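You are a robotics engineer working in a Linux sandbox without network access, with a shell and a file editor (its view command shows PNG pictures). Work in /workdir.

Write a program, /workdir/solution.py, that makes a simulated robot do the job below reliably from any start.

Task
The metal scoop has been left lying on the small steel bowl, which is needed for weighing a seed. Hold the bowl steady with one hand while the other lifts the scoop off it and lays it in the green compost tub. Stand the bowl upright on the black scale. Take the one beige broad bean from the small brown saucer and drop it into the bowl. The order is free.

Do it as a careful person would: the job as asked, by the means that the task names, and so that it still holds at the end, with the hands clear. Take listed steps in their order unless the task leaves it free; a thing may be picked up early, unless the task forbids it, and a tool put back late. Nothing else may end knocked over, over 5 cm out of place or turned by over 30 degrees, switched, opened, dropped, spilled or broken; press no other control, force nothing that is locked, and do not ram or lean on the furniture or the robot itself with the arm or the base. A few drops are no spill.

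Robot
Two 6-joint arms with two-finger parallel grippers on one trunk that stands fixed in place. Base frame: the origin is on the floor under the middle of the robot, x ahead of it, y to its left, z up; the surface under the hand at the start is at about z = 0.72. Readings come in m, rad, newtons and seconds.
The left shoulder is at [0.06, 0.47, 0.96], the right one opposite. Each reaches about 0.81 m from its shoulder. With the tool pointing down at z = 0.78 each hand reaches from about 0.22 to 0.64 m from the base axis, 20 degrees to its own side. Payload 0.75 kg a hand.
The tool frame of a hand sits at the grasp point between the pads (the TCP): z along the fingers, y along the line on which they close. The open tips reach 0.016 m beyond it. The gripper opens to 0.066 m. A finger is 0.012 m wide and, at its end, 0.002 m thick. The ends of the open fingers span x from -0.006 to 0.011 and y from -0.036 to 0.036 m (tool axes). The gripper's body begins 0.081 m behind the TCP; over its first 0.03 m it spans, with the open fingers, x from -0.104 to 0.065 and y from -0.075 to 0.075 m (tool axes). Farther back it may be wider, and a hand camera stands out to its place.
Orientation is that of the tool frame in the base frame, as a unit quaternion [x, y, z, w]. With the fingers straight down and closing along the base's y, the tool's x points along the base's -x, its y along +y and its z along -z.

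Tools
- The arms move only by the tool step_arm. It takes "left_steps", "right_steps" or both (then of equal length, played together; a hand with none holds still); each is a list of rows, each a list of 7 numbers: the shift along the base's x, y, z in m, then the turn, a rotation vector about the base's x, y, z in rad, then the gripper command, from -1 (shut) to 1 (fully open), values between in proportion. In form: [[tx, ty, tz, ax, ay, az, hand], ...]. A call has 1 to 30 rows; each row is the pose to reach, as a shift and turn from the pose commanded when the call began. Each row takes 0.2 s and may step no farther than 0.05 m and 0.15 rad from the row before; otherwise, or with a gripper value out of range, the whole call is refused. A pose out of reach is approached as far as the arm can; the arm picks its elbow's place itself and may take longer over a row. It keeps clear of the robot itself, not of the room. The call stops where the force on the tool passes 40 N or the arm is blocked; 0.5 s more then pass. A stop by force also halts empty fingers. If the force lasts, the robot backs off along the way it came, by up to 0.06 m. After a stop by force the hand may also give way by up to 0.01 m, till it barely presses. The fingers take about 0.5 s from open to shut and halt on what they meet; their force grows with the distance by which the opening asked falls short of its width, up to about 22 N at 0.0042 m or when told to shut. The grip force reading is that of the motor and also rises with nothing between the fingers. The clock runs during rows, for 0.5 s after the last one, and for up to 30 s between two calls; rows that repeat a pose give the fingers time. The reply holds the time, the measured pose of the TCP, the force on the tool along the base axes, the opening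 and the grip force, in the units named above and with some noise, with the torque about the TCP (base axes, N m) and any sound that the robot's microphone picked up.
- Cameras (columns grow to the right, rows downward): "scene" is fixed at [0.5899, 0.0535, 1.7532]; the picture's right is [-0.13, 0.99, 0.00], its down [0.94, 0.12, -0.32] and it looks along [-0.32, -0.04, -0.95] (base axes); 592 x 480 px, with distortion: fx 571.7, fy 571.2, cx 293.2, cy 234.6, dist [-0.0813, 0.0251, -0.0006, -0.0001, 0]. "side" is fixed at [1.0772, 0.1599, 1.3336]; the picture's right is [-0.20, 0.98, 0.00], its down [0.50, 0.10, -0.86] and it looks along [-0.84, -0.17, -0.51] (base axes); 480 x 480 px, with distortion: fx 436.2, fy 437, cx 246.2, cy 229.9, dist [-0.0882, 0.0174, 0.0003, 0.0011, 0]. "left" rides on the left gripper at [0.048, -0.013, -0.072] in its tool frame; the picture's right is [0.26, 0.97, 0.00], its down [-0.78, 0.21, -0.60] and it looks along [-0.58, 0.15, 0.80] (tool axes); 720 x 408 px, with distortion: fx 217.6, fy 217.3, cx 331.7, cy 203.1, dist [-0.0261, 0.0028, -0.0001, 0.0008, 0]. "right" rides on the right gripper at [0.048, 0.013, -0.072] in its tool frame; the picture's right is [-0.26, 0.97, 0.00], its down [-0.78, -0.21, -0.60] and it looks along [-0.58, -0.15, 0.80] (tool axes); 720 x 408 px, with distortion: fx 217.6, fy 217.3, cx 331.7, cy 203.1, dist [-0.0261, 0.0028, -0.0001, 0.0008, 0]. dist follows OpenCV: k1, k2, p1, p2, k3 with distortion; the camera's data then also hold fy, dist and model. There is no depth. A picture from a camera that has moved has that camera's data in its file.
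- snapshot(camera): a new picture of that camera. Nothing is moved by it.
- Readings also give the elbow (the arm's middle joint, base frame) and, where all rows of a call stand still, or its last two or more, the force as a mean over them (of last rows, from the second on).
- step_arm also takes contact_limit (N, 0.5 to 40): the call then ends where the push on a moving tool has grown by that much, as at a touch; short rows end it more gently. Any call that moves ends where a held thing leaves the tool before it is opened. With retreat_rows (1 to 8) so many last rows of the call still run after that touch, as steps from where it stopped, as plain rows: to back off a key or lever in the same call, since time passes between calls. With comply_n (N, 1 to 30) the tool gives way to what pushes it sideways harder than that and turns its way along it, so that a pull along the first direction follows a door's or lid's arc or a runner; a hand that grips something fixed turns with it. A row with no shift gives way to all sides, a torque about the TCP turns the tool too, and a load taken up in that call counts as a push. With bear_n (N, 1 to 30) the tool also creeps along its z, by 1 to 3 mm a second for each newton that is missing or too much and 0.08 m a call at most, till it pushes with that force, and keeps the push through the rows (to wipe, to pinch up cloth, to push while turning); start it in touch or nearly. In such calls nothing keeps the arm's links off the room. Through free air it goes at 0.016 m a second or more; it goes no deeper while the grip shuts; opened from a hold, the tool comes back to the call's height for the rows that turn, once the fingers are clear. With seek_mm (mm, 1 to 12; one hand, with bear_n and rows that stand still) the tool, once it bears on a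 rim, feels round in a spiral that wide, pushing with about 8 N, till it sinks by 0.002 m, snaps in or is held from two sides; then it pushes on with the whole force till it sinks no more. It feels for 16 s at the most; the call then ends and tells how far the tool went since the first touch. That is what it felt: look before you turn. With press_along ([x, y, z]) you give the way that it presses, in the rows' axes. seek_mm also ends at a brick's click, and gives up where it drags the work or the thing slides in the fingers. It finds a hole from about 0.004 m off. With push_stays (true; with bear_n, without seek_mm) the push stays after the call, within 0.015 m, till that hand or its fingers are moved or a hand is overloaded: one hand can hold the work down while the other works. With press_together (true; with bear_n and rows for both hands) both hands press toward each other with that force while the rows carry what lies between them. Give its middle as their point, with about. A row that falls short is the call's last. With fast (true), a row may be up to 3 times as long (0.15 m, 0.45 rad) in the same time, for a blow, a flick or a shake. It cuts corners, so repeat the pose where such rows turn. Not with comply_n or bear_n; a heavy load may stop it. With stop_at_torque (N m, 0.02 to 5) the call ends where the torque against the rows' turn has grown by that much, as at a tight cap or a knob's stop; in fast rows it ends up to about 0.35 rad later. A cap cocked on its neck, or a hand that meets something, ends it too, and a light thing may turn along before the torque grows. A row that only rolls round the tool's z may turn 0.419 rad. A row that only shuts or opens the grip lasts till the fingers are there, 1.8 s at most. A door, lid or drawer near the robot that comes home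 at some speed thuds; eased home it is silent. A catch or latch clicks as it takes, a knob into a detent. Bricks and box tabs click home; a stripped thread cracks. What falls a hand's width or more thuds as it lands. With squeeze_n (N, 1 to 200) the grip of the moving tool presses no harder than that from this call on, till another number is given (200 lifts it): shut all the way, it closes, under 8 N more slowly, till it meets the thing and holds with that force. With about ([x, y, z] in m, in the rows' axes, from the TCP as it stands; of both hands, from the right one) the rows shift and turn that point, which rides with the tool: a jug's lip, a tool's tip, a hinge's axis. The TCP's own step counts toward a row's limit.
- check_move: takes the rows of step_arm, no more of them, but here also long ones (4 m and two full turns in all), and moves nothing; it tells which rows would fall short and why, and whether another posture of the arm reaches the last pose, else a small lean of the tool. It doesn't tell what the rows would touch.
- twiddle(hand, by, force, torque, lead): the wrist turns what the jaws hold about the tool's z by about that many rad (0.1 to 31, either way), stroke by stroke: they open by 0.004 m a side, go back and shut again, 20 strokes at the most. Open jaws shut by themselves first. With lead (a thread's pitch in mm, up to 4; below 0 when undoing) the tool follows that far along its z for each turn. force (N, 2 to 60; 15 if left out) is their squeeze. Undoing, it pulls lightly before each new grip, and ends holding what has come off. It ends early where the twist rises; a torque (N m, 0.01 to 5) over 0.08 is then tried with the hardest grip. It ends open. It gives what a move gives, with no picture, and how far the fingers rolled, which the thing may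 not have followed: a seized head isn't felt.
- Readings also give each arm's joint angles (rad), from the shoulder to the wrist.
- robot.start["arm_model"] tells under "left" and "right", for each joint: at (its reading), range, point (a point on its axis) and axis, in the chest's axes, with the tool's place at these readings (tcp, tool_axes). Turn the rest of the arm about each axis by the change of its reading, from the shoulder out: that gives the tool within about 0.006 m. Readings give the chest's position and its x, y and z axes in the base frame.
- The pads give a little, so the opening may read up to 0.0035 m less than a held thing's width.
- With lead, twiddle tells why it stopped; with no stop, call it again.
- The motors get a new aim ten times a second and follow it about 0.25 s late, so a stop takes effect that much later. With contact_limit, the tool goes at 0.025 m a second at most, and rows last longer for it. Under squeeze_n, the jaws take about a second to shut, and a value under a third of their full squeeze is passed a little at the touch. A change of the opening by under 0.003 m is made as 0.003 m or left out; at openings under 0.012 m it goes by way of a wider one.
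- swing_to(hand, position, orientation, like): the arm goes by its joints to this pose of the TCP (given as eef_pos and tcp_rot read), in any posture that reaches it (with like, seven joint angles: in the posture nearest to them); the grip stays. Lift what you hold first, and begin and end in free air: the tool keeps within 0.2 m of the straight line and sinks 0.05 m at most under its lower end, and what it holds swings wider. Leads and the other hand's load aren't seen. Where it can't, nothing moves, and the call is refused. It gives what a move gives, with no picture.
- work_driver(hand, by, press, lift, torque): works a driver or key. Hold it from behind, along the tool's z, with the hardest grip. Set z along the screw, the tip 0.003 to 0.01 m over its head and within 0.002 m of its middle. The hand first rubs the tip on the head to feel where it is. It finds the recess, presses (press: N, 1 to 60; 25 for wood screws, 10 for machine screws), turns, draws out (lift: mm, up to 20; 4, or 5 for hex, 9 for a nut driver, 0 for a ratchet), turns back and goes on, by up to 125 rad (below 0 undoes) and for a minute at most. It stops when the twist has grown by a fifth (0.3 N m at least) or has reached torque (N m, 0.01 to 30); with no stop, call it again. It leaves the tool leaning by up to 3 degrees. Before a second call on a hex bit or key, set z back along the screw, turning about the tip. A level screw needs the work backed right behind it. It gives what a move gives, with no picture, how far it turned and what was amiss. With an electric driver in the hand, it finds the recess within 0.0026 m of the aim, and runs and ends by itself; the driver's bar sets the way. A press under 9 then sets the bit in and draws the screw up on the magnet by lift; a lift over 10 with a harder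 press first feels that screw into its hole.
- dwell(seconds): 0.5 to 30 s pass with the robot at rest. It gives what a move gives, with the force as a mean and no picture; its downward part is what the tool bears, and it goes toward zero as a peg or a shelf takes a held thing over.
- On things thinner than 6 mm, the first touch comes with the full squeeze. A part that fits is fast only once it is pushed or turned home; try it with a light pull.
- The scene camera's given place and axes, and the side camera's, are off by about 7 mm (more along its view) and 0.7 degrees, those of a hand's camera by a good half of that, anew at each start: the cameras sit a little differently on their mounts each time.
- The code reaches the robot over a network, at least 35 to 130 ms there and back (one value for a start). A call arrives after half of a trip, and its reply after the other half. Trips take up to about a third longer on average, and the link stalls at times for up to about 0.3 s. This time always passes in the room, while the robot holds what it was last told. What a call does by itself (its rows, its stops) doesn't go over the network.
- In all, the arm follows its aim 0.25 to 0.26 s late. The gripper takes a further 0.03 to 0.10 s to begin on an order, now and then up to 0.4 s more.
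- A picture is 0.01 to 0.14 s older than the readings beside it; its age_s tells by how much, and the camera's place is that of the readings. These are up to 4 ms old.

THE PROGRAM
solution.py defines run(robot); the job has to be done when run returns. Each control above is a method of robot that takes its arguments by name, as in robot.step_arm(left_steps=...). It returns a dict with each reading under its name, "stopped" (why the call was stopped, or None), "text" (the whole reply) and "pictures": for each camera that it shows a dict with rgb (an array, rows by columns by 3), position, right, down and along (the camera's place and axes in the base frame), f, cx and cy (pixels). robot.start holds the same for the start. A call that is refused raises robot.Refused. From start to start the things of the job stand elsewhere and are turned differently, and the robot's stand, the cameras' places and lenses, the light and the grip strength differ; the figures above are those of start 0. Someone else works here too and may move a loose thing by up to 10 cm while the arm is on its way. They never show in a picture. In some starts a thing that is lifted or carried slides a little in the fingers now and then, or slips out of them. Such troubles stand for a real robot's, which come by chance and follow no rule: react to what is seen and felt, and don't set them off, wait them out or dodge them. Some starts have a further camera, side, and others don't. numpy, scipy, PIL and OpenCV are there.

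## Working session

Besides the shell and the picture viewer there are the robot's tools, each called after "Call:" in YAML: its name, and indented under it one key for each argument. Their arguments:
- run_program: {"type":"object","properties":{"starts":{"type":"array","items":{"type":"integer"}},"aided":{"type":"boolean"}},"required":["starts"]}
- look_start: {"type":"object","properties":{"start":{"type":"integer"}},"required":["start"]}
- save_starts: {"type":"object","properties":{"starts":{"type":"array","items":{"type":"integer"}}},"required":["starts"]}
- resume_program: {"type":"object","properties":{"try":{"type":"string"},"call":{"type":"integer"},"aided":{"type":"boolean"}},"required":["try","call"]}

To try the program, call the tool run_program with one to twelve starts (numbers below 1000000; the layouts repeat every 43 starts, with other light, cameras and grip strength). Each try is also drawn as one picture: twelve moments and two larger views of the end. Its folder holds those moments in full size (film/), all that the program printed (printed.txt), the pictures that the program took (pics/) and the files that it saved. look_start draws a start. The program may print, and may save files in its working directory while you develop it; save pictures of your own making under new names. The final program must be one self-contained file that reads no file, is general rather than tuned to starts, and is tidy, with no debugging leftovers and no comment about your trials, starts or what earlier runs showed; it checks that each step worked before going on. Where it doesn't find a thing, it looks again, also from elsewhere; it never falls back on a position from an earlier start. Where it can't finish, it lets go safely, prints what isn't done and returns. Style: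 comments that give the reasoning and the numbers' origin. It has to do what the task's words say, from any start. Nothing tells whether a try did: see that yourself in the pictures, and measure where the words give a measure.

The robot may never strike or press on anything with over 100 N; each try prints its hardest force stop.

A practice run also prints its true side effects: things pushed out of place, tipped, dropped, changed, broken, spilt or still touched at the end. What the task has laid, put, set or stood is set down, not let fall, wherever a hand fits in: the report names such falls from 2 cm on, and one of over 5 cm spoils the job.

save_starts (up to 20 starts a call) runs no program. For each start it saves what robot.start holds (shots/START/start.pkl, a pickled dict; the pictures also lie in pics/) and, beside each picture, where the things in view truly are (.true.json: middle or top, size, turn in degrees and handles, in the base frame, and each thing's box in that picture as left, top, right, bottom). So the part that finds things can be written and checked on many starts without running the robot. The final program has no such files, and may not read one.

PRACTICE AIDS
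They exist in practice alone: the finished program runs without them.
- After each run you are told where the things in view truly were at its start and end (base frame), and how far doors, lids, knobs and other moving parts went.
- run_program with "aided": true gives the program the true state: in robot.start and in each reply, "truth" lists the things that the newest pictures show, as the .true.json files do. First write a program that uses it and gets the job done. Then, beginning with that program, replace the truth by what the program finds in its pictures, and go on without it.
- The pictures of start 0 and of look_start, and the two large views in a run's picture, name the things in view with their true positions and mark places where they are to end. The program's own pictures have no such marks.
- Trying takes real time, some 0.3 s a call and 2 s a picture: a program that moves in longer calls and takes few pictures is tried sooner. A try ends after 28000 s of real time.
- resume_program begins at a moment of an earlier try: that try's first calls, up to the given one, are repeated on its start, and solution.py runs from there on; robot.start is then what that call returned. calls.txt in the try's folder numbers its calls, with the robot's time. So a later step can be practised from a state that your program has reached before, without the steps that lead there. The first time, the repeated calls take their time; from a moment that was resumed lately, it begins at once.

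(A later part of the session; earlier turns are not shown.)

```bash
cd /workdir && cp final.py solution.py && cut -c1-200 runs/032_start9031/out.txt | head -90
```

```text
  l t=2 to [ 290.  350. 1050.] err [ 0.1 -1.   3.1] deg [-0.2  0.2  0.2] way [-1 -1  1 -1  1 -1] q [0.48, -0.33, 1.93, 0.01, 1.54, 0.48] Fz 3.7 gap 66.0
  r t=5 to [ 290. -350. 1050.] err [-0.9 -1.   2.8] deg [0.3 0.1 0. ] way [-1 -1  1 -1  1 -1] q [0.47, -0.33, 1.94, 0.01, 1.54, 0.47] Fz 3.5 gap 66.0
 [0] look scene
     TUB [434.2 345.9 743. ] yaw -1 tip [0. 0.] q 0.70 s 0.98 off [ 27.2 -10.1  23. ] trueyaw -1.0
  l t=8 to [ 384.2  345.9 1020. ] err [-0.2  0.3 -0.3] deg [-0.1  0.5  0. ] way [-1  1 -1 -1 -1 -1] q [0.36, -0.03, 1.74, 0.01, 1.44, 0.36] Fz -3.9 gap 66.0
 [1] look left shift [-5.8  2.2  0.4] cq 0.59
     TUB [410.  348.9 727.1] yaw -4 tip [-1.2  0. ] q 0.77 s 0.69 off [ 3.  -7.1  7.1] trueyaw -1.0
  l t=11 to [ 290.  350. 1050.] err [-0.1 -1.1 -0.9] deg [-0.1 -0.1 -0.2] way [ 1 -1  1 -1  1  1] q [0.48, -0.33, 1.95, 0.0, 1.52, 0.48] Fz 3.7 gap 66.0
 [2] look scene
     TUB [430.3 347.8 728.2] yaw -1 tip [0. 0.] q 0.59 s 1.00 off [23.3 -8.2  8.2] trueyaw -1.0
 [3] look side
     TUB [409.4 343.8 726.8] yaw -1 tip [-0. -0.] q 0.52 s 1.00 off [  2.4 -12.2   6.8] trueyaw -1.0
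 [4] look scene
     SCALE [ 444.8 -213.1  703.8] yaw 0 tip [ 0. -0.] q 0.76 s 1.00 off [ 19.8 -13.1 -16.2] trueyaw -90.0
  r t=16 to [ 394.8 -213.1 1020. ] err [-0.3  3.5 -5.1] deg [-0.2  0.2  0. ] way [ 1  1 -1 -1  1  1] q [0.66, 0.23, 1.42, -0.0, 1.5, 0.66] Fz -6.9 gap 66.0
 [5] look right shift [ 3.8  3.4 -1.6] cq 0.77
     SCALE [ 425.8 -190.5  714.5] yaw 3 tip [ 0.5 -0.5] q 0.81 s 0.94 off [ 0.8  9.5 -5.5] trueyaw -90.0
  r t=20 to [ 290. -350. 1050.] err [ 0.3 -0.5  1.2] deg [0.1 0.1 0.3] way [-1 -1  1 -1  1 -1] q [0.48, -0.33, 1.94, 0.0, 1.53, 0.47] Fz 4.0 gap 66.0
 [6] look scene
     STACK [477.   42.4 718.7] yaw 90 tip [ 0. -0.] q 0.54 s 1.00 off [22.  -7.6 -1.3] trueyaw -90.0
  r t=24 to [ 357.1  -55.1 1020. ] err [ 1.1 -0.5 -3.2] deg [-0.3 -0.2 -0.1] way [ 1  1 -1 -1  1  1] q [0.95, 0.58, 0.87, -0.01, 1.7, 0.95] Fz -10.0 gap 66.0
 [7] look right shift [ 3.8  3.4 -1.8] cq 0.74
     STACK [444.1  62.3 721.3] yaw 93 tip [ 1.  -0.7] q 0.53 s 0.75 off [-10.9  12.3   1.3] trueyaw -90.0
 [8] to bowl right shift [ 3.8  3.4 -1.8] cq 0.74
     gap 66.0 | dish [455.  50. 743.] y-90 t0 | scoop [455.  41. 778.] y-89 t9 | bean [330. -50. 727.] y-90 t0
  r t=32 to [351.9  26.5 876.2] err [-4.5 -5.1 -7.5] deg [-1.1  2.   0.3] way [ 1  1  1  1 -1 -1] q [1.08, 0.6, 1.39, -0.16, 0.76, -0.49] Fz 3.2 gap 18.6
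 [9] look right shift [ 3.8  3.4 -1.8] cq 0.74
     STACK [448.5  60.3 720.9] yaw 94 tip [ 1.1 -2. ] q 0.52 s 0.78 off [-6.5 10.3  0.9] trueyaw -90.0
  r t=36 to [374.1  41.2 821.4] err [-0.7  3.8  3.5] deg [ 0.6 -0.2  0.6] way [-1  1 -1 -1 -1  1] q [1.07, 0.75, 1.3, -0.21, 0.64, -0.49] Fz 4.1 gap 18.6
 [10] look right shift [ 3.7  3.4 -1.5] cq 0.72
     STACK [450.2  59.  720.8] yaw 95 tip [ 1.5 -2.4] q 0.53 s 0.71 off [-4.8  9.   0.8] trueyaw -90.0
  r t=40 to [386.5  49.1 791.6] err [-1.5 -0.1 -0.4] deg [-0.1  0.2  0.5] way [-1  1 -1 -1 -1 -1] q [1.05, 0.84, 1.25, -0.21, 0.6, -0.52] Fz 5.9 gap 18.6
 [11] look right shift [ 3.7  3.4 -1.5] cq 0.71
     STACK [451.   58.8 720.8] yaw 95 tip [ 1.4 -2.7] q 0.51 s 0.67 off [-4.   8.8  0.8] trueyaw -90.0
   miss [ 1.   2.2 27.1]
    feel 5:0.6/6N 11:-0.0/5N 16:0.2/5N 22:0.2/6N 27:0.4/6N
 [12] at bowl right shift [ 3.7  3.4 -1.5] cq 0.71
     gap 18.6 | dish [455.  50. 743.] y-90 t0 | scoop [455.  41. 778.] y-89 t9 | bean [330. -50. 727.] y-90 t0
 [13] held bowl right shift [ 3.7  3.4 -1.5] cq 0.71
     gap 2.1 | dish [453.  51. 744.] y-89 t2 | scoop [451.  42. 779.] y-88 t9 | bean [330. -50. 727.] y-90 t0 | thought [452.9  60.5 723.8] y95 pitch -0
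  l t=55 to [486.3 144.8 898.4] err [-5.1  3.5 -8.7] deg [ 0.8  1.9 -0.5] way [-1  1 -1  1  1 -1] q [0.42, 0.55, 1.53, 0.83, 0.97, -1.48] Fz 0.8 gap 26.1
 [14] look left shift [-6.   2.   0.2] cq 0.54
     STACK [447.7  48.5 724.7] yaw 88 tip [ 0.5 -3.9] q 0.55 s 0.77 off [-5.3 -2.5  5.7] trueyaw -89.0
   miss [  8.  -32.5]
  l t=59 to [487.6  91.2 862.6] err [ 0.7  0.7 -1.3] deg [-0.1  0.2  0. ] way [ 1  1 -1 -1  1  1] q [0.51, 0.72, 1.31, 0.79, 0.98, -1.48] Fz 2.7 gap 26.1
 [15] look left shift [-6.   2.1  0.2] cq 0.54
     STACK [447.6  54.2 725.3] yaw 87 tip [-1.1 -4.8] q 0.47 s 0.58 off [-5.4  3.2  6.3] trueyaw -89.0
  l t=62 to [484.5  76.8 837.1] err [ 0.   0.6 -1.5] deg [ 0.   0.1 -0. ] way [ 1  1  1  1 -1 -1] q [0.54, 0.77, 1.32, 0.85, 0.92, -1.55] Fz 5.5 gap 26.1
 [16] look left shift [-5.9  2.  -0.2] cq 0.56
     STACK [448.2  55.9 725.3] yaw 87 tip [-1.7 -5.6] q 0.50 s 0.49 off [-4.8  4.9  6.3] trueyaw -89.0
   miss [ 0.1  0.1 40.2]
    feel 5:-0.7/5N 10:0.5/5N 15:0.5/5N 20:-0.6/4N 25:0.4/5N 30:-0.3/4N 35:-0.6/6N 40:0.3/4N
 [17] at scoop left shift [-5.9  2.  -0.2] cq 0.56
     gap 26.1 | dish [453.  51. 744.] y-89 t2 | scoop [451.  42. 779.] y-88 t9 | bean [330. -50. 727.] y-90 t0
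 [18] held scoop left shift [-5.9  2.  -0.2] cq 0.56
     gap 3.0 | dish [453.  51. 744.] y-89 t1 | scoop [449.  42. 779.] y-89 t12 | bean [330. -50. 727.] y-90 t0 | thought [459.1  43.6 775.8] y92 pitch 9
  l t=77 to [482.5  54.6 846.7] err [-1.   0.4 -4.5] deg [ 0.3  0.1 -0.1] way [-1 -1  1 -1  1  1] q [0.58, 0.78, 1.27, 0.83, 0.9, -1.49] Fz -9.0 gap 2.7
 [19] scooplift left shift [-5.9  2.  -0.2] cq 0.56
     gap 2.7 | dish [453.  51. 745.] y-89 t2 | scoop [449.  49. 811.] y-91 t17 | bean [330. -50. 727.] y-90 t0 | thought [458.   49.3 811.3] y92 pitch 9
  l t=80 to [492.5  99.6 881.7] err [ 1.1 -0.6  0.3] deg [ 0.1 -0.1 -0.1] way [-1 -1  1 -1  1 -1] q [0.49, 0.67, 1.33, 0.81, 0.99, -1.52] Fz -7.4 gap 2.4
 [20] scooplift left shift [-5.9  2.  -0.2] cq 0.56
     gap 2.4 | dish [453.  51. 745.] y-89 t2 | scoop [460.  92. 851.] y-89 t13 | bean [330. -50. 727.] y-90 t0 | thought [470.3  93.1 851.1] y92 pitch 9
  l t=82 to [482.5 189.6 896.7] err [-0.4  0.8  1.7] deg [0.  0.2 0.1] way [-1 -1  1  1  1 -1] q [0.33, 0.5, 1.57, 0.83, 1.05, -1.7] Fz -7.8 gap 2.4
 [21] scooplift left shift [-5.9  2.  -0.2] cq 0.56
     gap 2.4 | dish [453.  51. 745.] y-89 t2 | scoop [448. 183. 868.] y-89 t13 | bean [330. -50. 727.] y-90 t0 | thought [458.6 184.4 867.6] y92 pitch 9
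 [22] look scene
     TUB [430.2 352.8 727.4] yaw -2 tip [ 0. -0.] q 0.60 s 0.41 off [23.2 -3.2  7.4] trueyaw -1.0
   miss [26.4  8.7]
  l t=85 to [482.1 190.4 913.3] err [ 3.  -0.4  0.7] deg [ 0.  -0.2  0.4] way [-1 -1 -1 -1  1  1] q [0.33, 0.48, 1.55, 0.82, 1.07, -1.66] Fz -10.7 gap 2.4
  l t=87 to [460.9 267.7 914. ] err [-0.2 -1.4  0.7] deg [ 0.1 -0.1 -0.4] way [-1 -1  1 -1  1 -1] q [0.17, 0.36, 1.75, 0.82, 1.12, -1.83] Fz -5.7 gap 2.4
 [23] midway scoop left shift [-5.9  2.  -0.2] cq 0.56
     gap 2.4 | dish [453.  51. 745.] y-89 t2 | scoop [427. 258. 885.] y-89 t13 | bean [330. -50. 727.] y-90 t0 | thought [437.4 260.3 883.8] y92 pitch 9
  l t=92 to [418.  318.9 914.6] err [-1.  -2.6  1.9] deg [ 0.1  0.1 -0.4] way [ 1 -1  1 -1  1 -1] q [0.27, 0.4, 1.56, 0.27, 1.52, -2.47] Fz -5.3 gap 2.4
 [24] nearTub left shift [-5.9  2.  -0.2] cq 0.56
     gap 2.4 | dish [453.  51. 745.] y-89 t2 | scoop [403. 346. 887.] y-150 t25 | bean [330. -50. 727.] y-90 t0 | thought [409.3 337.4 884.4] y31 pitch 19
 [25] look scene
     TUB [432.2 347.  727.2] yaw -1 tip [ 0. -0.] q 0.71 s 0.56 off [25.2 -9.   7.2] trueyaw -1.0
  l t=95 to [418.  318.9 896.6] err [ 0.4 -0.  -2.2] deg [-0.2  0.2 -0.4] way [-1  1  1  1 -1 -1] q [0.26, 0.44, 1.59, 0.27, 1.47, -2.5] Fz 5.0 gap 2.4
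  l t=98 to [418.  318.9 828.6] err [-0.9  1.1  0.5] deg [ 0.3  0.  -0.1] way [-1  1  1  1 -1 -1] q [0.26, 0.54, 1.66, 0.28, 1.3, -2.54] Fz 4.9 gap 2.4
 [26] intub0 left shift [-5.9  2.  -0.2] cq 0.56
     gap 2.4 | dish [453.  51. 745.] y-89 t2 | scoop [403. 350. 800.] y-150 t25 | bean [330. -50. 727.] y-90 t0 | thought [409.3 341.1 797. ] y31 pitch 19
    feel 2:0.9/4N 4:0.3/4N 6:1.2/3N 8:1.7/4N 10:0.8/4N 12:1.9/3N 14:1.5/5N 16:2.6/4N 18:3.3/4N 20:0.7/3N 22:2.0/4N 24:3.2/4N 26:2.1/4N 28:2.9/6N 30:2.8/6N 32:2.7/6N 34:2.8/5N 36:3.9/5N 38:2.6/6N 40:2.
 [27] intub left shift [-5.9  2.  -0.2] cq 0.56
     gap 2.4 | dish [453.  51. 745.] y-89 t2 | scoop [404. 347. 758.] y-151 t11 | bean [330. -50. 727.] y-90 t0 | thought [413.7 339.4 752.2] y32 pitch 20
 [28] released left shift [-5.9  2.  -0.2] cq 0.56
     gap 23.4 | dish [453.  51. 745.] y-89 t2 | scoop [407. 344. 762.] y-155 t9 | bean [330. -50. 727.] y-90 t0
  l t=129 to [434.8 325.8 818.9] err [-1.9 -0.   0.7] deg [ 0.3  0.2 -0.2] way [-1 -1 -1 -1  1  1] q [0.24, 0.59, 1.6, 0.27, 1.3, -2.55] Fz -8.7 gap 23.4
  l t=131 to [432.9 325.8 890. ] err [1.6 0.1 0.5] deg [-0.3 -0.3  0.2] way [-1 -1 -1 -1  1  1] q [0.24, 0.47, 1.54, 0.26, 1.47, -2.5] Fz -8.6 gap 23.4
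  l t=141 to [ 360.   348.9 1020. ] err [ 0.9 -1.3  0.7] deg [-2.1 -1.7 -0.6] way [ 1 -1 -1 -1  1  1] q [0.37, -0.13, 1.85, 0.02, 1.38, 0.36] Fz -8.5 gap 65.7
 [29] look left shift [-6.   2.1 -0.1] cq 0.60
```

```bash
cd /workdir && ls && wc -l src/*.py final.py && md5sum solution.py final.py && cat src/f_job.py
```

```text
build.sh
dev
final.py
final_026.py
lst.py
mont.py
pics
runs
shots
solution.py
src
src_015
src_016
src_019
src_023
src_026
src_old
start0
v
   112 src/a_head.py
   197 src/b_arm.py
   113 src/c_shapes.py
   306 src/d_view.py
   208 src/e_hand.py
   674 src/f_job.py
    74 src/z_debug.py
     1 src/z_faults.py
     1 src/z_tubs.py
  1565 final.py
  3251 total
355aa4a612b28d66b849f2f99d05d470  solution.py
355aa4a612b28d66b849f2f99d05d470  final.py


# ---------------------------------------------------------------- the job

# How far a loose scoop may be off a guess, in place and in turn (rad).
LOOSE = np.array([0.04, 0.04, 0.025, 0.4, 0.4, 0.4])
# Compost and shadows fit a grey outline with a quality of up to 0.4, so a thing found anew has to do better.
CLUTTER = 0.44


def pinch(rim, outward, slope, lean, depth):
    """The pose in which the fingertips are `depth` along the fingers beyond a wall's rim."""
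    R = astride(outward, slope, lean)
    return Place(rim + R[:, 2] * depth - R @ TIPS, R)


def apart(a, b):
    """The level distance between two places."""
    return np.linalg.norm((a.p - b.p)[:2])


def near_side(stack):
    """The level way across the scoop on the bowl that points toward the robot."""
    across = heading(stack.yaw + 90)
    return across if across[0] < 0 else -across


def berth(tub, points):
    """The shift that puts these points on the tub's base with most room to its walls and the deck; and that room."""
    ways = np.vstack([tub.R.T[:2], -tub.R.T[:2], heading(180)])
    # The tub's flaring walls guide a scoop in, but it would stay lying on the deck: 6 mm more for that.
    walls = np.r_[TUB_INSIDE, TUB_INSIDE, tub.p[0] - FREE_X[0] - 0.006] - (points @ ways.T).max(0)
    steps = np.arange(-0.12, 0.12, 0.002)       # half the tub's length either way
    shifts = box(steps, steps, (-points[:, 2].min(),))
    gaps = walls - shifts @ ways.T
    # A soft least gap, so that the other gaps are evened out as well.
    best = np.exp(-gaps / 0.005).sum(1).argmin()
    return tub.p + shifts[best], gaps[best].min()


class Job:
    """The three steps, their checks and what is known of the things.

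    Each step first looks at how things stand, so it can be called again after a mishap.
    """

    def __init__(self, robot):
        self.robot = robot
        self.left, self.right = Hand(robot, "left"), Hand(robot, "right")
        self.fixed = [camera for camera in ("scene", "side") if camera in robot.start["pictures"]]
        self.places = {}        # where each thing was last seen or let go, by its name
        self.tub_marks = {}     # where each fixed camera saw the tub at that time
        self.attitude = None    # the left hand's tilt in the tub, with its camera toward x

    # ------------------------------------------------------------ finding things

    def overview(self, camera):
        """A fixed camera's picture, with the arms and the deck left out."""
        picture = self.robot.snapshot(camera=camera)["pictures"][camera]
        view = View(picture)
        view.hide(self.left.bulk() + self.right.bulk() + [DECK])
        LOOK(camera, picture, view)
        return view

    def hints(self, hand, shape, height):
        """Places to look at: the last known one, what the fixed cameras show, then all along the bench."""
        if shape.name in self.places:
            yield Place([*self.places[shape.name].p[:2], height], self.places[shape.name].R)
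        for camera in self.fixed:
            if not hand.load:
                hand.park()
            # 45 cm round this point takes in all of the bench that the hand can work on.
            found = self.overview(camera).find(shape, Place([MID_X, 0.1 * hand.sign, height], np.eye(3)), 0.45)
            FOUND(shape, found)
            if found.quality > 0.8 * max(shape.sure, CLUTTER):
                yield Place([*found.p[:2], height], found.R)
        if not hand.load:
            for y in (0.1, 0.3, -0.1):      # the looks overlap by half
                yield Place([MID_X, y * hand.sign, height], np.eye(3))

    def spot(self, hand, shape, view, hint, reach=0.18):
        """A thing's place in a hand's view, noted, or None if it does not show there.

        The usual reach allows for a thing moved by 10 cm and for the error of a hint. Half of the
        outline has to be in sight, or a tenth where the load fills the picture.
        """
        found = view.track(shape, hint) if hand.load else view.find(shape, hint, reach)
        FOUND(shape, found)
        if found.quality < max(shape.sure, CLUTTER) or found.sight < (0.1 if hand.load else 0.5):
            return None
        hand.tip, self.places[shape.name] = found.tip, found
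        return found

    def locate(self, hand, shape, height=BENCH, outlook=None):
        """Find a thing with a hand's camera. Returns that view; a loaded hand looks from `outlook(place)`."""
        for hint in self.hints(hand, shape, height):
            if hand.load:
                hand.carry(hand.nearest(hand.as_read(outlook(hint))))
            view = hand.look() if hand.load else hand.look_over(hint.p)
            if self.spot(hand, shape, view, hint):
                return view
        raise Trouble(f"the {shape.name} is not to be seen")

    def follow(self, hand, shape, slack):
        """Look at a thing again; it has to lie within `slack` of where it was. Returns the view."""
        view, last = hand.look(), self.places[shape.name]
        found = view.track(shape, last)
        FOUND(shape, found)
        if found.quality > shape.sure:
            hand.tip, self.places[shape.name] = found.tip, found
        if found.quality <= shape.sure or apart(found, last) > slack:
            raise Trouble(f"the {shape.name} is not where it was")
        return view

    def close_in(self, hand, grasp, see, stages, within):
        """Go toward the pose `grasp()` in stages, looking anew at each. Returns that pose.

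        The joints have play that the readings do not show, so a sideways step right before
        the thing cannot be trusted. The last stage is therefore approached again until the
        picture shows the fingers in line, `within` so much along the way that they close.
        """
        def stage(distance, slack):
            hand.go(hand.as_read(grasp()).back(distance), max(0.04, 1.2 * distance))
            see(slack)

        # The reading's error changes by up to 4 cm with the posture, but little between stages.
        for distance, slack in zip(stages, (0.05, 0.025, 0.025)):
            stage(distance, slack)
        for _ in range(4):
            pose = hand.as_read(grasp())
            miss = np.abs(pose.inverse().of(hand.pose.p))
            MISS(miss)
            if miss[1] < within and miss[0] < 0.005:
                return pose
            hand.go(pose.back(stages[-1] + 0.012), 0.04, learn=False)
            stage(stages[-1], 0.025)
        raise Trouble(f"the {hand.side} hand does not get in line")

    # ------------------------------------------------------------ the scoop

    def hold_bowl(self, shape):
        """Pinch the rim on the robot's side, where the scoop leaves it free."""
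        hand = self.right

        def grasp(lean):
            bowl = self.places[shape.name]
            outward = near_side(bowl) if shape is STACK else heading(side)
            rim = bowl.p + outward * BOWL_RADIUS + UP * BOWL_HEIGHT
            return pinch(rim, outward, BOWL_SLOPE, lean, 0.016)     # the upper third of the wall

        # A bare bowl within 16 cm of the deck leaves the hand no room behind it, and is taken from the left.
        side = 180 if self.places[shape.name].p[0] > FREE_X[0] + 0.16 else 90
        # A lean of 16 degrees keeps 3 cm from the left gripper; more gains reach, less bends the wrist.
        lean = hand.first_fit((16, 24, 32, 38, 8, 0), grasp)
        STEP('to bowl', hand)
        hand.opening = 0.019    # the inner finger has 23 mm between the rim and the scoop
        pose = self.close_in(hand, lambda: grasp(lean), lambda slack: self.follow(hand, shape, slack),
                             (0.12, 0.06, 0.027), 0.003)
        if hand.enter(pose):
            raise Trouble("a fingertip has met the bowl")
        hand.take(BOWL, grasp(lean).inverse() @ self.places[shape.name])

    def wall_grasp(self, slope):
        """The left hand on the scoop's far wall, leaning toward the mouth as far as its camera lets it."""
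        scoop, far = self.places[STACK.name] @ ON_BOWL, -near_side(self.places[STACK.name])
        # At the trough's second station the wall is highest, and near the scoop's balance.
        rim = scoop.of([0.016, 0.0369 * np.sign(far @ scoop.R[:, 1]), 0.0153])
        return pinch(rim, far, slope, 40, 0.023)

    def draw_bowl(self, shift):
        """Slide the held bowl along the bench, let it settle and grip it anew."""
        hand = self.right
        hand.go(hand.pose.moved(shift + 0.001 * UP), 0.02)
        self.places[STACK.name] = self.places[STACK.name].moved(shift)
        hand.release(0.012)
        hand.take(BOWL, hand.hold)

    def take_scoop(self):
        """Pinch the scoop on the bowl, which the right hand holds."""
        hand = self.left
        hand.opening = 0.026    # a centimetre of room on either side of the curved wall
        hand.go(hand.nearest(hand.as_read(self.wall_grasp(5)).back(0.13)))
        self.follow(hand, STACK, 0.05)

        def short(slope):
            # At full reach friction alone reads 32 of the 40 N that stop the arm; 12 mm less make it 27.
            return hand.overreach(hand.as_read(self.wall_grasp(slope))) + 0.012

        # Sloping outward keeps the hands apart, but each degree costs 2 mm of reach.
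        slope = 8 - np.clip(short(8) / 0.002, 0, 6)
        MISS((slope, short(slope) * 1000))
        if short(slope) > 0.005:
            self.draw_bowl(unit((hand.shoulder - self.right.pose.p) * [1, 1, 0]) * short(slope))
        pose = self.close_in(hand, lambda: self.wall_grasp(slope), lambda slack: self.follow(hand, STACK, slack),
                             (0.075, 0.042), 0.004)
        if hand.enter(pose):
            raise Trouble("a fingertip has met the scoop")
        self.right.rest_a_while()
        self.right.check_grip()
        # The wall flares by 21 degrees where it is pinched, so the scoop rolls until it lies along the pads.
        stack, pose = self.places[STACK.name], self.wall_grasp(slope)
        along = np.cross(near_side(stack), UP) @ pose.R
        rolled = Place(np.zeros(3), turn(along * np.radians(slope - 21)))
        hand.take(SCOOP, rolled @ pose.inverse() @ stack @ ON_BOWL)
        self.places[SCOOP.name] = hand.true_pose() @ hand.hold
        # In the tub the hand may lean by 29 degrees, or its camera would meet the rim.
        self.attitude = astride(heading(-90), 5, 29)

    def lift_scoop(self):
        """Up off the bowl, then out from under the right gripper, which hangs 9 cm over the scoop."""
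        hand = self.left
        for shift, speed in (([0.0, 0.005, 0.04], 0.05), ([0.01, 0.05, 0.075], 0.1), ([0.0, 0.14, 0.09], 0.12)):
            if hand.pose.p[1] < hand.taken.p[1] + shift[1] + 0.015:     # not back to a point already passed
                hand.go(hand.taken.moved(shift), speed)
                STEP('scooplift', hand)
        hand.check_grip()

    def seek_scoop(self, view, shape, near, reach):
        """The place of a scoop that may lie at any slant within `reach` of a point, or None."""
        starts = []
        for plan in view.candidates(shape, np.array([*near[:2], BENCH + 0.05]), reach, 6):
            # Height, pitch and roll: on its back or side, leaning on the bowl or the tub, or across either.
            for height, pitch, roll in ((0.025, -6, 0), (0.037, 0, 90), (0.037, 0, -90), (0.07, -25, 0),
                                        (0.07, 25, 0), (0.09, 15, 90), (0.09, 15, -90), (0.09, 0, 0)):
                ray = plan.p - view.eye
                starts.append(Place(view.eye + ray * (BENCH + height - view.eye[2]) / ray[2],
                                    plan.R @ turn([0, np.radians(pitch), 0]) @ turn([np.radians(roll), 0, 0])))
        # All starts are fitted roughly, and the best eight of them finely.
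        for offsets, keep in (((6.0, 3.0), 8), ((3.0, 1.5), 1)):
            fits = [view.fit_slanted(shape, start, LOOSE, offsets) for start in starts]
            starts = sorted(fits, key=lambda fit: -fit.score)[:keep]
        FOUND(shape, starts[0])
        return starts[0] if starts[0].quality > shape.sure and starts[0].sight > 0.6 else None

    def locate_scoop(self):
        """Find a scoop that has got away. Returns the shape by which it showed.

        The bare bowl would pass for the scoop's body, so it is left out till nothing else remains.
        """
        hand, tub, bowl = self.left, self.places[TUB.name].p, self.places[STACK.name].p
        cover = padded(bowl + BOWL.corners, 0.015)
        for near in (self.places[SCOOP.name].p, (bowl + tub) / 2, tub + [0, 0.1, 0], bowl - [0, 0.05, 0], bowl):
            # From a little farther out, since the fingers hide what lies 6 cm beyond the point.
            view = hand.look_over(near + [0.035, 0, 0])
            if near is not bowl:
                view.hide([view.as_seen(cover, view.tip)])
            fits = [(found.quality - shape.sure, found, shape) for shape in (SCOOP, LIGHT_SCOOP)
                    if (found := self.seek_scoop(view, shape, near, 0.18))]
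            if fits:
                _, self.places[SCOOP.name], shape = max(fits, key=lambda fit: fit[0])
                return shape
        raise Trouble("the scoop is not to be seen")

    def pick_up_scoop(self, shape):
        """Take a scoop that has got away by its neck, where it balances whichever way up it lies."""
        hand = self.left

        def see(slack):
            view, last = hand.look(), self.places[SCOOP.name]
            found = max((view.fit_slanted(shape, last, LOOSE / 2, offsets) for offsets in LADDERS),
                        key=lambda fit: fit.score)
            FOUND(shape, found)
            if found.quality < 0.7 * shape.sure or apart(found, last) > slack:
                raise Trouble("the scoop is not where it was")
            self.places[SCOOP.name] = found

        def grasp(posture):
            scoop, (side, lean) = self.places[SCOOP.name], posture
            return Place(scoop.of([-0.055, 0, 0.006]), leaning(0, lean, scoop.yaw + side))

        # With its camera toward 140 degrees the left wrist is in the middle of its roll.
        sides = sorted((0, 180), key=lambda side: abs(wrap(self.places[SCOOP.name].yaw + side - 140)))
        posture = hand.first_fit([(side, lean) for lean in (0, 15, -20, 30) for side in sides], grasp)
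        hand.opening = 0.042    # a centimetre of room on either side of the handle
        hand.enter(self.close_in(hand, lambda: grasp(posture), see, (0.14, 0.08, 0.05), 0.005))
        hand.take(SCOOP, hand.true_pose().inverse() @ self.places[SCOOP.name])
< truncated lines 311-377 >
            raise Trouble("the tub does not stay where it is")
        hand.go(pose.moved(UP * (TUB_HEIGHT + 0.012)), 0.05)
        pose = pose.moved(UP * (COMPOST + 0.012))
        hand.go(pose, 0.06, learn=False)
        STEP('intub0', hand)
        # The scoop may give in the fingers unfelt, but 5 cm down it lies on the compost in any case.
        hand.lower(pose, 0.05)
        STEP('intub', hand)
        self.places[TUB.name], self.tub_marks = tub, {}
        self.places[SCOOP.name] = hand.true_pose() @ hand.hold
        hand.release(hand.gap + 0.021)
        STEP('released', hand)

    def in_tub(self, scoop):
        """Whether all of a scoop lies within the tub's rim, and its middle 15 mm below it.

        Where its wall mirrors the compost it looks smaller, and so up to 3 cm lower than it is.
        """
        inside = self.places[TUB.name].inverse() @ scoop
        plan = np.abs(inside.of(SCOOP.corners))[:, :2]
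        return 0 < inside.p[2] < TUB_HEIGHT - 0.015 and (plan < TUB.corners.max(0)[:2] + 0.005).all()

    def scoop_seen_in_tub(self):
        """Look into the tub from above. Its own outline tells how that picture is tipped."""
        view = self.find_tub()
        tub = self.places[TUB.name]
        view.settle(tub.tip, 0.006)
        scoop = self.seek_scoop(view, LIGHT_SCOOP, tub.p, 0.08)
        return scoop and self.in_tub(scoop)

    def scoop_back_on_bowl(self):
        """Whether the scoop lies across the bowl as before, within 35 degrees of the bench's length."""
        last = self.places[STACK.name]
        stack = self.spot(self.right, STACK, self.right.look_over(last.p), last, 0.12)
        return stack and abs(wrap(stack.yaw - 90, 180)) < 35

    def move_scoop(self):
        """The first step. The right hand keeps the bowl from before the scoop is touched."""
        left, right = self.left, self.right
        if SCOOP.name not in self.places:
            if not right.load:
                self.locate(right, STACK)
                self.hold_bowl(STACK)
            self.take_scoop()
        elif not left.load:
            # It has slipped or lies badly: free the way, then see where it is.
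            right.let_go()
            if self.scoop_seen_in_tub():
                return
            if self.scoop_back_on_bowl():
                self.hold_bowl(STACK)
                self.take_scoop()
            else:
                right.park()
                shape = self.locate_scoop()
                if self.in_tub(self.places[SCOOP.name]):
                    return
                self.pick_up_scoop(shape)
        if right.load:
            self.lift_scoop()
        self.lay_scoop()
        if not self.scoop_seen_in_tub():
            raise Trouble("the scoop does not lie in the tub")

    # ------------------------------------------------------------ the bowl

    def stand_bowl(self):
        """Lift the held bowl over the saucer's height, carry it over the pan and lower it till it stands."""
        hand = self.right
        if hand.pose.p[2] < hand.taken.p[2] + 0.02:
            hand.go(hand.pose.moved(UP * 0.04), 0.05)
        hand.check_hold()
        STEP('bowllift', hand)

        def over(scale, height):
            # With the hand at this side of the bowl, its camera looks across the scale; near
            # the deck it has to be farther round.
            side = 130 if scale.p[0] > FREE_X[0] + 0.12 else 90
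            turned = about_z(side - azimuth_of(hand.hold.inverse().p))
            return Place(scale.of(PAN + UP * height), turned) @ hand.hold.inverse()

        def outlook(scale):
            # From 5 cm short of the pan the camera sees the display and a corner past the bowl.
            pose = over(scale, 0.035)
            return pose.moved(pose.R[:, 0] * [0.05, 0.05, 0])

        self.locate(hand, SCALE, outlook=outlook)
        hand.go(hand.as_read(over(self.places[SCALE.name], 0.025)), 0.06)
        hand.check_hold()
        self.follow(hand, SCALE, 0.025)
        pose = hand.as_read(over(self.places[SCALE.name], 0.01))
        hand.go(pose, 0.04)
        STEP('overpan', hand)
        if not hand.lower(pose, 0.03):
            raise Trouble("the bowl does not meet the pan")
        STEP('onscale', hand)
        self.places[BOWL.name] = Place((hand.true_pose() @ hand.hold).p, np.eye(3))
        hand.release(0.018)
        STEP('stood', hand)

    def bowl_on_scale(self):
        """How far from the pan's middle the bowl stands, or None if it is not upright on the scale; and the view."""
        view = self.locate(self.right, SCALE)
        scale = self.places[SCALE.name]
        pan = Place(scale.of(PAN), np.eye(3))
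        view.settle(scale.tip, 0.004)
        bowl = self.spot(self.right, BOWL_ON_SCALE, view, pan, 0.08)
        return bowl and apart(bowl, pan), view

    def move_bowl(self):
        """The second step. A bowl that is not in the hand is taken from wherever it stands."""
        hand = self.right
        if not hand.load:
            off = self.bowl_on_scale()[0]
            if off is not None and off < ON_PAN:
                return
            if off is None:
                self.places.setdefault(BOWL.name, self.places[STACK.name])
                self.locate(hand, BOWL)
            self.hold_bowl(BOWL if off is None else BOWL_ON_SCALE)
        self.stand_bowl()
        off = self.bowl_on_scale()[0]
        if off is None or off > ON_PAN:
            raise Trouble("the bowl does not stand on the scale's pan")

    # ------------------------------------------------------------ the bean

    def bean_in(self, shape, floor, slack):
        """Look at a dish again. Returns whether the bean lies on its floor, and notes where."""
        view = self.follow(self.right, shape, slack)
        dish = self.places[shape.name]
        view.settle(dish.tip, 0.001)
        found = view.find(BEAN, dish.moved(UP * floor), 0.035)
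        FOUND(BEAN, found)
        there = found.quality > BEAN.sure and apart(found, dish) < 0.04     # either floor is 38 mm in radius at most
        if there:
            self.places[BEAN.name] = found
        return there

    def bean_at(self, guess, slack):
        """Look for the bean on the bench or the scale. Returns whether it lies near a guess, and notes where."""
        view = self.right.look()
        view.settle(self.right.tip, 0.001)
        on_scale = (np.abs(self.places[SCALE.name].inverse().of(guess.p)) < SCALE.corners.max(0))[:2].all()
        found = view.find(STRAY_BEAN, Place([*guess.p[:2], BENCH + SCALE_HEIGHT * on_scale], guess.R), slack)
        FOUND(STRAY_BEAN, found)
        there = found.quality > STRAY_BEAN.sure
        if there:
            self.places[BEAN.name] = found
        return there

    def locate_stray_bean(self):
        """Search round where it was lost, the saucer and the bowl, and look closer at whatever might be it."""
        hand = self.right
        for near in [self.places[name].p for name in (BEAN.name, SAUCER.name, BOWL.name) if name in self.places]:
            view = hand.look_over(near + [0.035, 0, 0])
            view.settle(hand.tip, 0.004)
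            for _ in range(3):
                found = view.find(STRAY_BEAN, Place([*near[:2], BENCH], np.eye(3)), 0.2)
                FOUND(STRAY_BEAN, found)
                if found.quality < 0.8 * STRAY_BEAN.sure:
                    break
                hand.hover(found.p)
                if self.bean_at(found, 0.04):
                    return
                view.hide([view.as_seen(padded([found.p], 0.03), view.tip)])
        raise Trouble("the bean is not to be seen")

    def take_bean(self, still_there):
        """Pinch the bean across its width, with the fingertips down on what it lies on."""
        hand = self.right

        def see(slack):
            if not still_there(slack):
                raise Trouble("the bean is not where it was")

        def grasp(posture):
            bean, (skew, lean, tip) = self.places[BEAN.name], posture
            # Of the two ways round, the one nearer to -120 degrees suits the wrist's roll and clears the deck.
            side = -120 + wrap(bean.yaw + 120, 180) + skew
            R = turn(-np.radians(tip) * heading(side)) @ leaning(side + 180, lean, side)
            # As the hand leans, only the lower corner of a fingertip gets below the bean's widest line.
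            return Place(bean.p - R @ (TIPS - [0.00015 * lean, 0, 0]), R)

        # Best is a hand straight down, across the bean. Near the deck it has to tip, lean or be skewed.
        postures = (0, 0, 0), (0, 0, 3), (0, 0, 6), (0, 15, 3), (-15, 25, 6), (-30, 25, 6), (-30, 35, 6)
        posture = hand.first_fit(postures, grasp)
        MISS(posture)
        STEP('to bean', hand)
        hand.opening = 0.028    # 6 mm of room on either side of the bean
        pose = self.close_in(hand, lambda: grasp(posture), see, (0.12, 0.05, 0.02), 0.003).moved(UP * 0.006)
        hand.go(pose, 0.03, learn=False)
        if not hand.lower(pose, 0.02):
            raise Trouble("the fingertips do not meet what the bean lies on")
        STEP('bean0', hand)
        # 10 N hold a seed of a gram or two many times over, and are less apt to flick it out than 22.
        hand.take(BEAN, Place(TIPS, np.diag([1.0, -1.0, -1.0])), 10)
        hand.go(hand.pose.moved(UP * 0.03), 0.05)
        hand.check_grip()
        STEP('beanlift', hand)

    def draw_saucer(self):
        """Hook the shut fingertips inside the saucer's far wall and draw it out from the deck."""
        hand = self.right
        R = turn([0, np.radians(10), 0]) @ SIDEWAYS     # leaning away from the deck

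        def hook(saucer, radius):
            return Place(saucer.p + [radius, 0, SAUCER_FLOOR + 0.006] - R @ TIPS, R)

        hand.opening = 0
        pose = self.close_in(hand, lambda: hook(self.places[SAUCER.name], 0.024),
                             lambda slack: self.follow(hand, SAUCER, slack), (0.04,), 0.005)
        hand.enter(pose)
        saucer = self.places[SAUCER.name]
        self.places[SAUCER.name] = saucer = Place([ROOMY_X, *saucer.p[1:]], saucer.R)
        # 6 mm over the floor, the fingertips meet the wall 34 mm from the middle.
        hand.go(hand.as_read(hook(saucer, 0.034)), 0.02, learn=False)
        STEP('drawn', hand)
        hand.go(hand.as_read(hook(saucer, 0.028)).back(0.02), 0.04)

    def fetch_bean(self):
        """Take the bean from the saucer or, if it has got away, from where it lies."""
        hand = self.right
        self.locate(hand, SAUCER)
        hand.hover(self.places[SAUCER.name].p)
        in_saucer = self.bean_in(SAUCER, SAUCER_FLOOR, 0.05)
        # The last 7 mm are made up by tipping the hand.
        if in_saucer and self.places[SAUCER.name].p[0] < ROOMY_X - 0.007:
            self.draw_saucer()
            hand.hover(self.places[SAUCER.name].p)
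            in_saucer = self.bean_in(SAUCER, SAUCER_FLOOR, 0.05)
        if in_saucer:
            self.take_bean(lambda slack: self.bean_in(SAUCER, SAUCER_FLOOR, slack))
        else:
            self.locate_stray_bean()
            self.take_bean(lambda slack: self.bean_at(self.places[BEAN.name], slack))

    def drop_bean(self):
        """Carry the bean in 25 mm over the rim and let it go 1 cm over the floor, so that it cannot bounce out."""
        hand = self.right

        def over(bowl):
            return Place(bowl.p + UP * (BOWL_FLOOR + 0.014) - SIDEWAYS @ TIPS, SIDEWAYS)

        self.locate(hand, BOWL_ON_SCALE, BENCH + SCALE_HEIGHT, lambda bowl: over(bowl).back(0.055))
        pose = hand.as_read(over(self.places[BOWL.name]))
        # The fingers have 27 mm of room at the rim, so from within 2 cm they can go straight in.
        if apart(pose, hand.pose) > 0.02:
            pose = self.close_in(hand, lambda: over(self.places[BOWL.name]),
                                 lambda slack: self.follow(hand, BOWL_ON_SCALE, slack), (0.055,), 0.005)
        hand.go(pose, 0.05)
        STEP('inbowl', hand)
        hand.release(hand.gap + 0.012)
        hand.go(pose.back(0.08), 0.08)

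    def bean_in_bowl(self):
        self.right.hover(self.places[BOWL.name].p)
        return self.bean_in(BOWL_ON_SCALE, BOWL_FLOOR, 0.05)

    def move_bean(self):
        """The third step. Someone may shift the bowl while the hand is away, so it is checked on the pan again."""
        if self.right.load is not BEAN:
            if BEAN.name in self.places:
                self.move_bowl()
                if self.bean_in_bowl():
                    return
            self.fetch_bean()
        self.drop_bean()
        self.move_bowl()
        if not self.bean_in_bowl():
            raise Trouble("the bean does not lie in the bowl")

    # ------------------------------------------------------------ the whole

    def survey(self):
        """Find the tub and the scale while the hands are empty and their cameras see well."""
        self.left.park()
        self.right.park()
        self.find_tub()
        self.locate(self.right, SCALE)

    def recover(self):
        """After a mishap: note where a load was lost, and take empty hands out of the way."""
        for hand in (self.left, self.right):
            hand.rest_a_while()
            if hand.load and hand.gap < EMPTY:
                self.places[hand.load.name] = Place((hand.true_pose() @ hand.hold).p, np.eye(3))
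                hand.load = None
            if not hand.load:
                hand.grip(max(hand.opening, 0.019))     # enough to free a rim, and not so wide as to push things
                hand.withdraw()

    def attempt(self, step):
        """Try a step up to four times. Returns whether it worked."""
        for count in range(4):
            try:
                if count:
                    self.recover()
                step()
                return True
            except (Trouble, self.robot.Refused) as trouble:
                print(f"{step.__name__}: {trouble}")
                TROUBLE(self, trouble)
        return False

    def let_go(self):
        """Leave both hands empty and clear of the things."""
        for hand in (self.left, self.right):
            self.attempt(hand.let_go)

    def do(self):
        """Work through the steps. One is tried if the one before has got far enough to clear its way."""
        self.attempt(self.survey)
        undone = []
        for step, needed, text in ((self.move_scoop, SCALE, "scoop laid in the tub"),
                                   (self.move_bowl, SCOOP, "bowl stood on the scale"),
                                   (self.move_bean, BOWL, "bean dropped into the bowl")):
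            if needed.name not in self.places or not self.attempt(step):
                undone.append(text)
                self.let_go()
        self.let_go()
        print("Not done: " + "; ".join(undone) if undone else "Done.")


def run(robot):
    job = Job(robot)
    BEGIN(job)
    try:
        job.do()
    finally:
        END(job)
```

```bash
cd /workdir && cat dev/w2.py dev/lib.py dev/ed.py build.sh dev/strip.py; ls runs/031_start9031 runs/031_start9031/pics; cat runs/031_start9031/printed.txt; cat runs/031_start9031/calls.txt | head -80
```

```text
exec(open('/workdir/dev/lib.py').read())
import json
FOUND=lambda *a:None
from PIL import Image
def replay(run,ref,name,side):
    L=[l for l in load(ref) if l['cam']==side]; l=L[0]; v0=View(dict(l['pic'],rgb=np.zeros((4,4,3))))
    pose0=Place(*l['pose']); cam=pose0.inverse()@Place(v0.eye,v0.axes.T)
    pic=json.load(open(f'/workdir/runs/{run}/pics/{name}.json')); pic['rgb']=np.array(Image.open(f'/workdir/runs/{run}/pics/{name}.png').convert('RGB'))
    v=View(pic); pose=Place(v.eye,v.axes.T)@cam.inverse(); v.eye=v.eye+pose.R@L[-1]['shift']
    v.pivot,v.tip,v.tip_doubt=pose.p,L[-1]['state']['tip'],0.06
    v.hide([pose.of(finger(p,0.0655,s)) for p in FINGER_PARTS for s in (1,-1)]+[v.as_seen(DECK,v.tip)])
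    return v
if __name__=='__main__':
    J=Job.__new__(Job); ims=[]
    for name in ('103_left','118_left'):
        v=replay('025_start41','030_start41',name,'left')
        tub=v.find(TUB,Place([.377,.252,BENCH],about_z(96-90)),.18); J.places={'tub':tub}
        print('tub',tub.p*1000,tub.yaw,tub.quality,np.degrees(tub.tip))
        v.settle(tub.tip,.006); sure=LIGHT_SCOOP.sure; LIGHT_SCOOP.sure=0
        s=J.seek_scoop(v,LIGHT_SCOOP,tub.p,.08); LIGHT_SCOOP.sure=sure
        ins=tub.inverse()@s
        print('scoop',ins.p*1000,ins.yaw,s.quality,s.sight,(np.abs(ins.of(SCOOP.corners))[:,:2].max(0)-TUB.corners.max(0)[:2])*1000,J.in_tub(s), np.degrees(np.arcsin(s.R[2])))
        ims.append(draw(v,[(TUB,tub),(LIGHT_SCOOP,s)],2,(640,480)))
    cv2.imwrite('/tmp/v.png',np.hstack(ims))
import pickle,sys,cv2,numpy as np,glob,time,types,os
sys.path.insert(0,'/workdir')
from mont import mont
for f in ('a_head','b_arm','c_shapes','d_view','e_hand','f_job'): exec(compile(open(f'/workdir/src/{f}.py').read(),f,'exec'))
np.set_printoptions(precision=1,suppress=True,linewidth=200)
def load(run):
    D=pickle.load(open(sorted(glob.glob(f'/workdir/runs/{run}/log.pkl'))[-1],'rb'))
    return D['log']
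def view_of(l):
    pic=dict(l['pic'],rgb=cv2.imdecode(l['pic']['rgb'],1)); v=View(pic); s=l['state']
    v.eye,v.pivot,v.tip,v.tip_doubt=s['eye'],s['pivot'],s['tip'],s['tip_doubt']; v.seen=np.unpackbits(s['seen'])[:v.seen.size].reshape(v.seen.shape).astype(np.float32)
    return v
def fits_of(l):
    R=[]
    for f in l['fits']:
        s=Sighting(f['p'],f['R'],f['tip'],0,np.zeros(1),np.zeros(1)); s.quality,s.sight=f['quality'],f['sight']; R.append((globals().get(f['shape'],SCOOP),s))
    return R
def draw(v,fits,zoom=1,crop=None):
    im=v.rgb[...,::-1].copy(); im=255*(im/255)**.8; im[...,0]=np.maximum(im[...,0],(1-v.seen)*90)
    im=cv2.resize(im.astype(np.uint8),None,fx=zoom,fy=zoom,interpolation=cv2.INTER_AREA if zoom<1 else cv2.INTER_CUBIC); allp=[]
    for sh,pl in fits:
        tip=getattr(pl,'tip',np.zeros(2)); P=Place(v.as_seen(pl.p,tip),turn([*tip,0])@pl.R)
        pts,sg=v.probes(sh,P,0.0); uv=(v.pixels(P.of(pts[:len(sg)]))+.5)*zoom-.5; allp.append(uv)
        for q in uv:
            if abs(q).max()<5000: cv2.circle(im,tuple(np.round(q*8).astype(int)),7,(0,255,255),-1,cv2.LINE_AA,3)
    if crop:
        c=np.median(np.vstack(allp),0) if allp else np.array(im.shape[1::-1])/2; x0=int(np.clip(c[0]-crop[0]/2,0,max(0,im.shape[1]-crop[0]))); y0=int(np.clip(c[1]-crop[1]/2,0,max(0,im.shape[0]-crop[1])))
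        im=im[y0:y0+crop[1],x0:x0+crop[0]]
    return im
def edit(f,*pairs):
    f='/workdir/src/'+f; d=open(f).read()
    for a,b in zip(pairs[::2],pairs[1::2]):
        assert d.count(a)==1,(d.count(a),a)
        d=d.replace(a,b)
    open(f,'w').write(d)
def between(f,a,b,new):
    f='/workdir/src/'+f; d=open(f).read(); i=d.index(a); j=d.index(b,i+1) if b else len(d)
    open(f,'w').write(d[:i]+new+d[j:])
cd /workdir && cat src/a_head.py src/b_arm.py src/c_shapes.py src/d_view.py src/e_hand.py src/f_job.py src/z_debug.py src/z_tubs.py src/z_faults.py > solution.py && python -c "import ast;ast.parse(open('solution.py').read())" && wc solution.py
import re, ast
text = ''.join(open(f'/workdir/src/{n}.py').read() for n in ('a_head', 'b_arm', 'c_shapes', 'd_view', 'e_hand', 'f_job'))
text = re.sub(r'^ *(TEXT|MOVE|LOWER|LEARN|CALIB|LOOK|FOUND|STEP|MISS|TROUBLE)\(.*\n', '', text, flags=re.M)
text = text[:text.index('def run(robot):')] + 'def run(robot):\n    Job(robot).do()\n'
text = re.sub(r'\n{2,}(# -{64})', r'\n\n\n\1', text)
tree = ast.parse(text)
open('/workdir/final.py', 'w').write(text)
names = [n.name for n in ast.walk(tree) if isinstance(n, (ast.FunctionDef, ast.ClassDef))] + [t.id for n in tree.body if isinstance(n, ast.Assign) for t in ast.walk(n) if isinstance(t, ast.Name) and isinstance(t.ctx, ast.Store)]
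print('unused', [n for n in set(names) if len(re.findall(rf'\b{n}\b', text)) < 2])
print('long', [i + 1 for i, l in enumerate(text.split('\n')) if len(l) > 120], len(text.split('\n')), 'lines')
runs/031_start9031:
calls.txt
film
film.png
pics
printed.txt
solution.py

runs/031_start9031/pics:
000_left.json
000_left.png
000_right.json
000_right.png
000_scene.json
000_scene.png
000_side.json
000_side.png
004_scene.json
004_scene.png
006_left.json
006_left.png
009_scene.json
009_scene.png
010_side.json
010_side.png
011_scene.json
011_scene.png
013_right.json
013_right.png
016_scene.json
016_scene.png
018_right.json
018_right.png
023_right.json
023_right.png
025_right.json
025_right.png
028_right.json
028_right.png
038_left.json
038_left.png
040_left.json
040_left.png
049_left.json
049_left.png
055_left.json
055_left.png
061_left.json
061_left.png
move_scoop: the bowl with the scoop is not where it was
move_scoop: the bowl with the scoop is not where it was
move_scoop: the bowl with the scoop is not where it was
move_scoop: the bowl with the scoop is not where it was
Not done: scoop laid in the tub; bowl stood on the scale; bean dropped into the bowl
1 2.6 s step_arm
2 5.2 s step_arm
3 5.3 s snapshot
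4 8.2 s step_arm
5 8.4 s snapshot
6 11.3 s step_arm
7 11.4 s snapshot
8 12.6 s snapshot
9 13.7 s snapshot
10 16.8 s step_arm
11 16.9 s snapshot
12 20.5 s step_arm
13 20.6 s snapshot
14 24.6 s step_arm
15 24.7 s snapshot
16 26.3 s check_move
17 32.5 s step_arm
18 32.6 s snapshot
19 36.5 s step_arm
20 36.7 s snapshot
21 40.7 s step_arm
22 40.8 s snapshot
23 43.6 s step_arm
24 44.6 s step_arm
25 45.6 s step_arm
26 46.7 s step_arm
27 47.7 s step_arm
28 49.7 s step_arm
29 55.5 s step_arm
30 55.7 s snapshot
31 59.1 s step_arm
32 59.2 s snapshot
33 61.5 s step_arm
34 63.3 s step_arm
35 65.3 s step_arm
36 66.6 s step_arm
37 67.4 s step_arm
38 69.8 s step_arm
39 69.9 s snapshot
40 72.0 s step_arm
41 73.9 s step_arm
42 74.7 s step_arm
43 75.9 s step_arm
44 76.0 s snapshot
45 78.2 s step_arm
46 80.0 s step_arm
47 80.8 s step_arm
48 82.2 s step_arm
49 82.3 s snapshot
50 90.1 s step_arm
51 92.1 s step_arm
52 94.2 s step_arm
53 96.2 s step_arm
54 102.7 s step_arm
```

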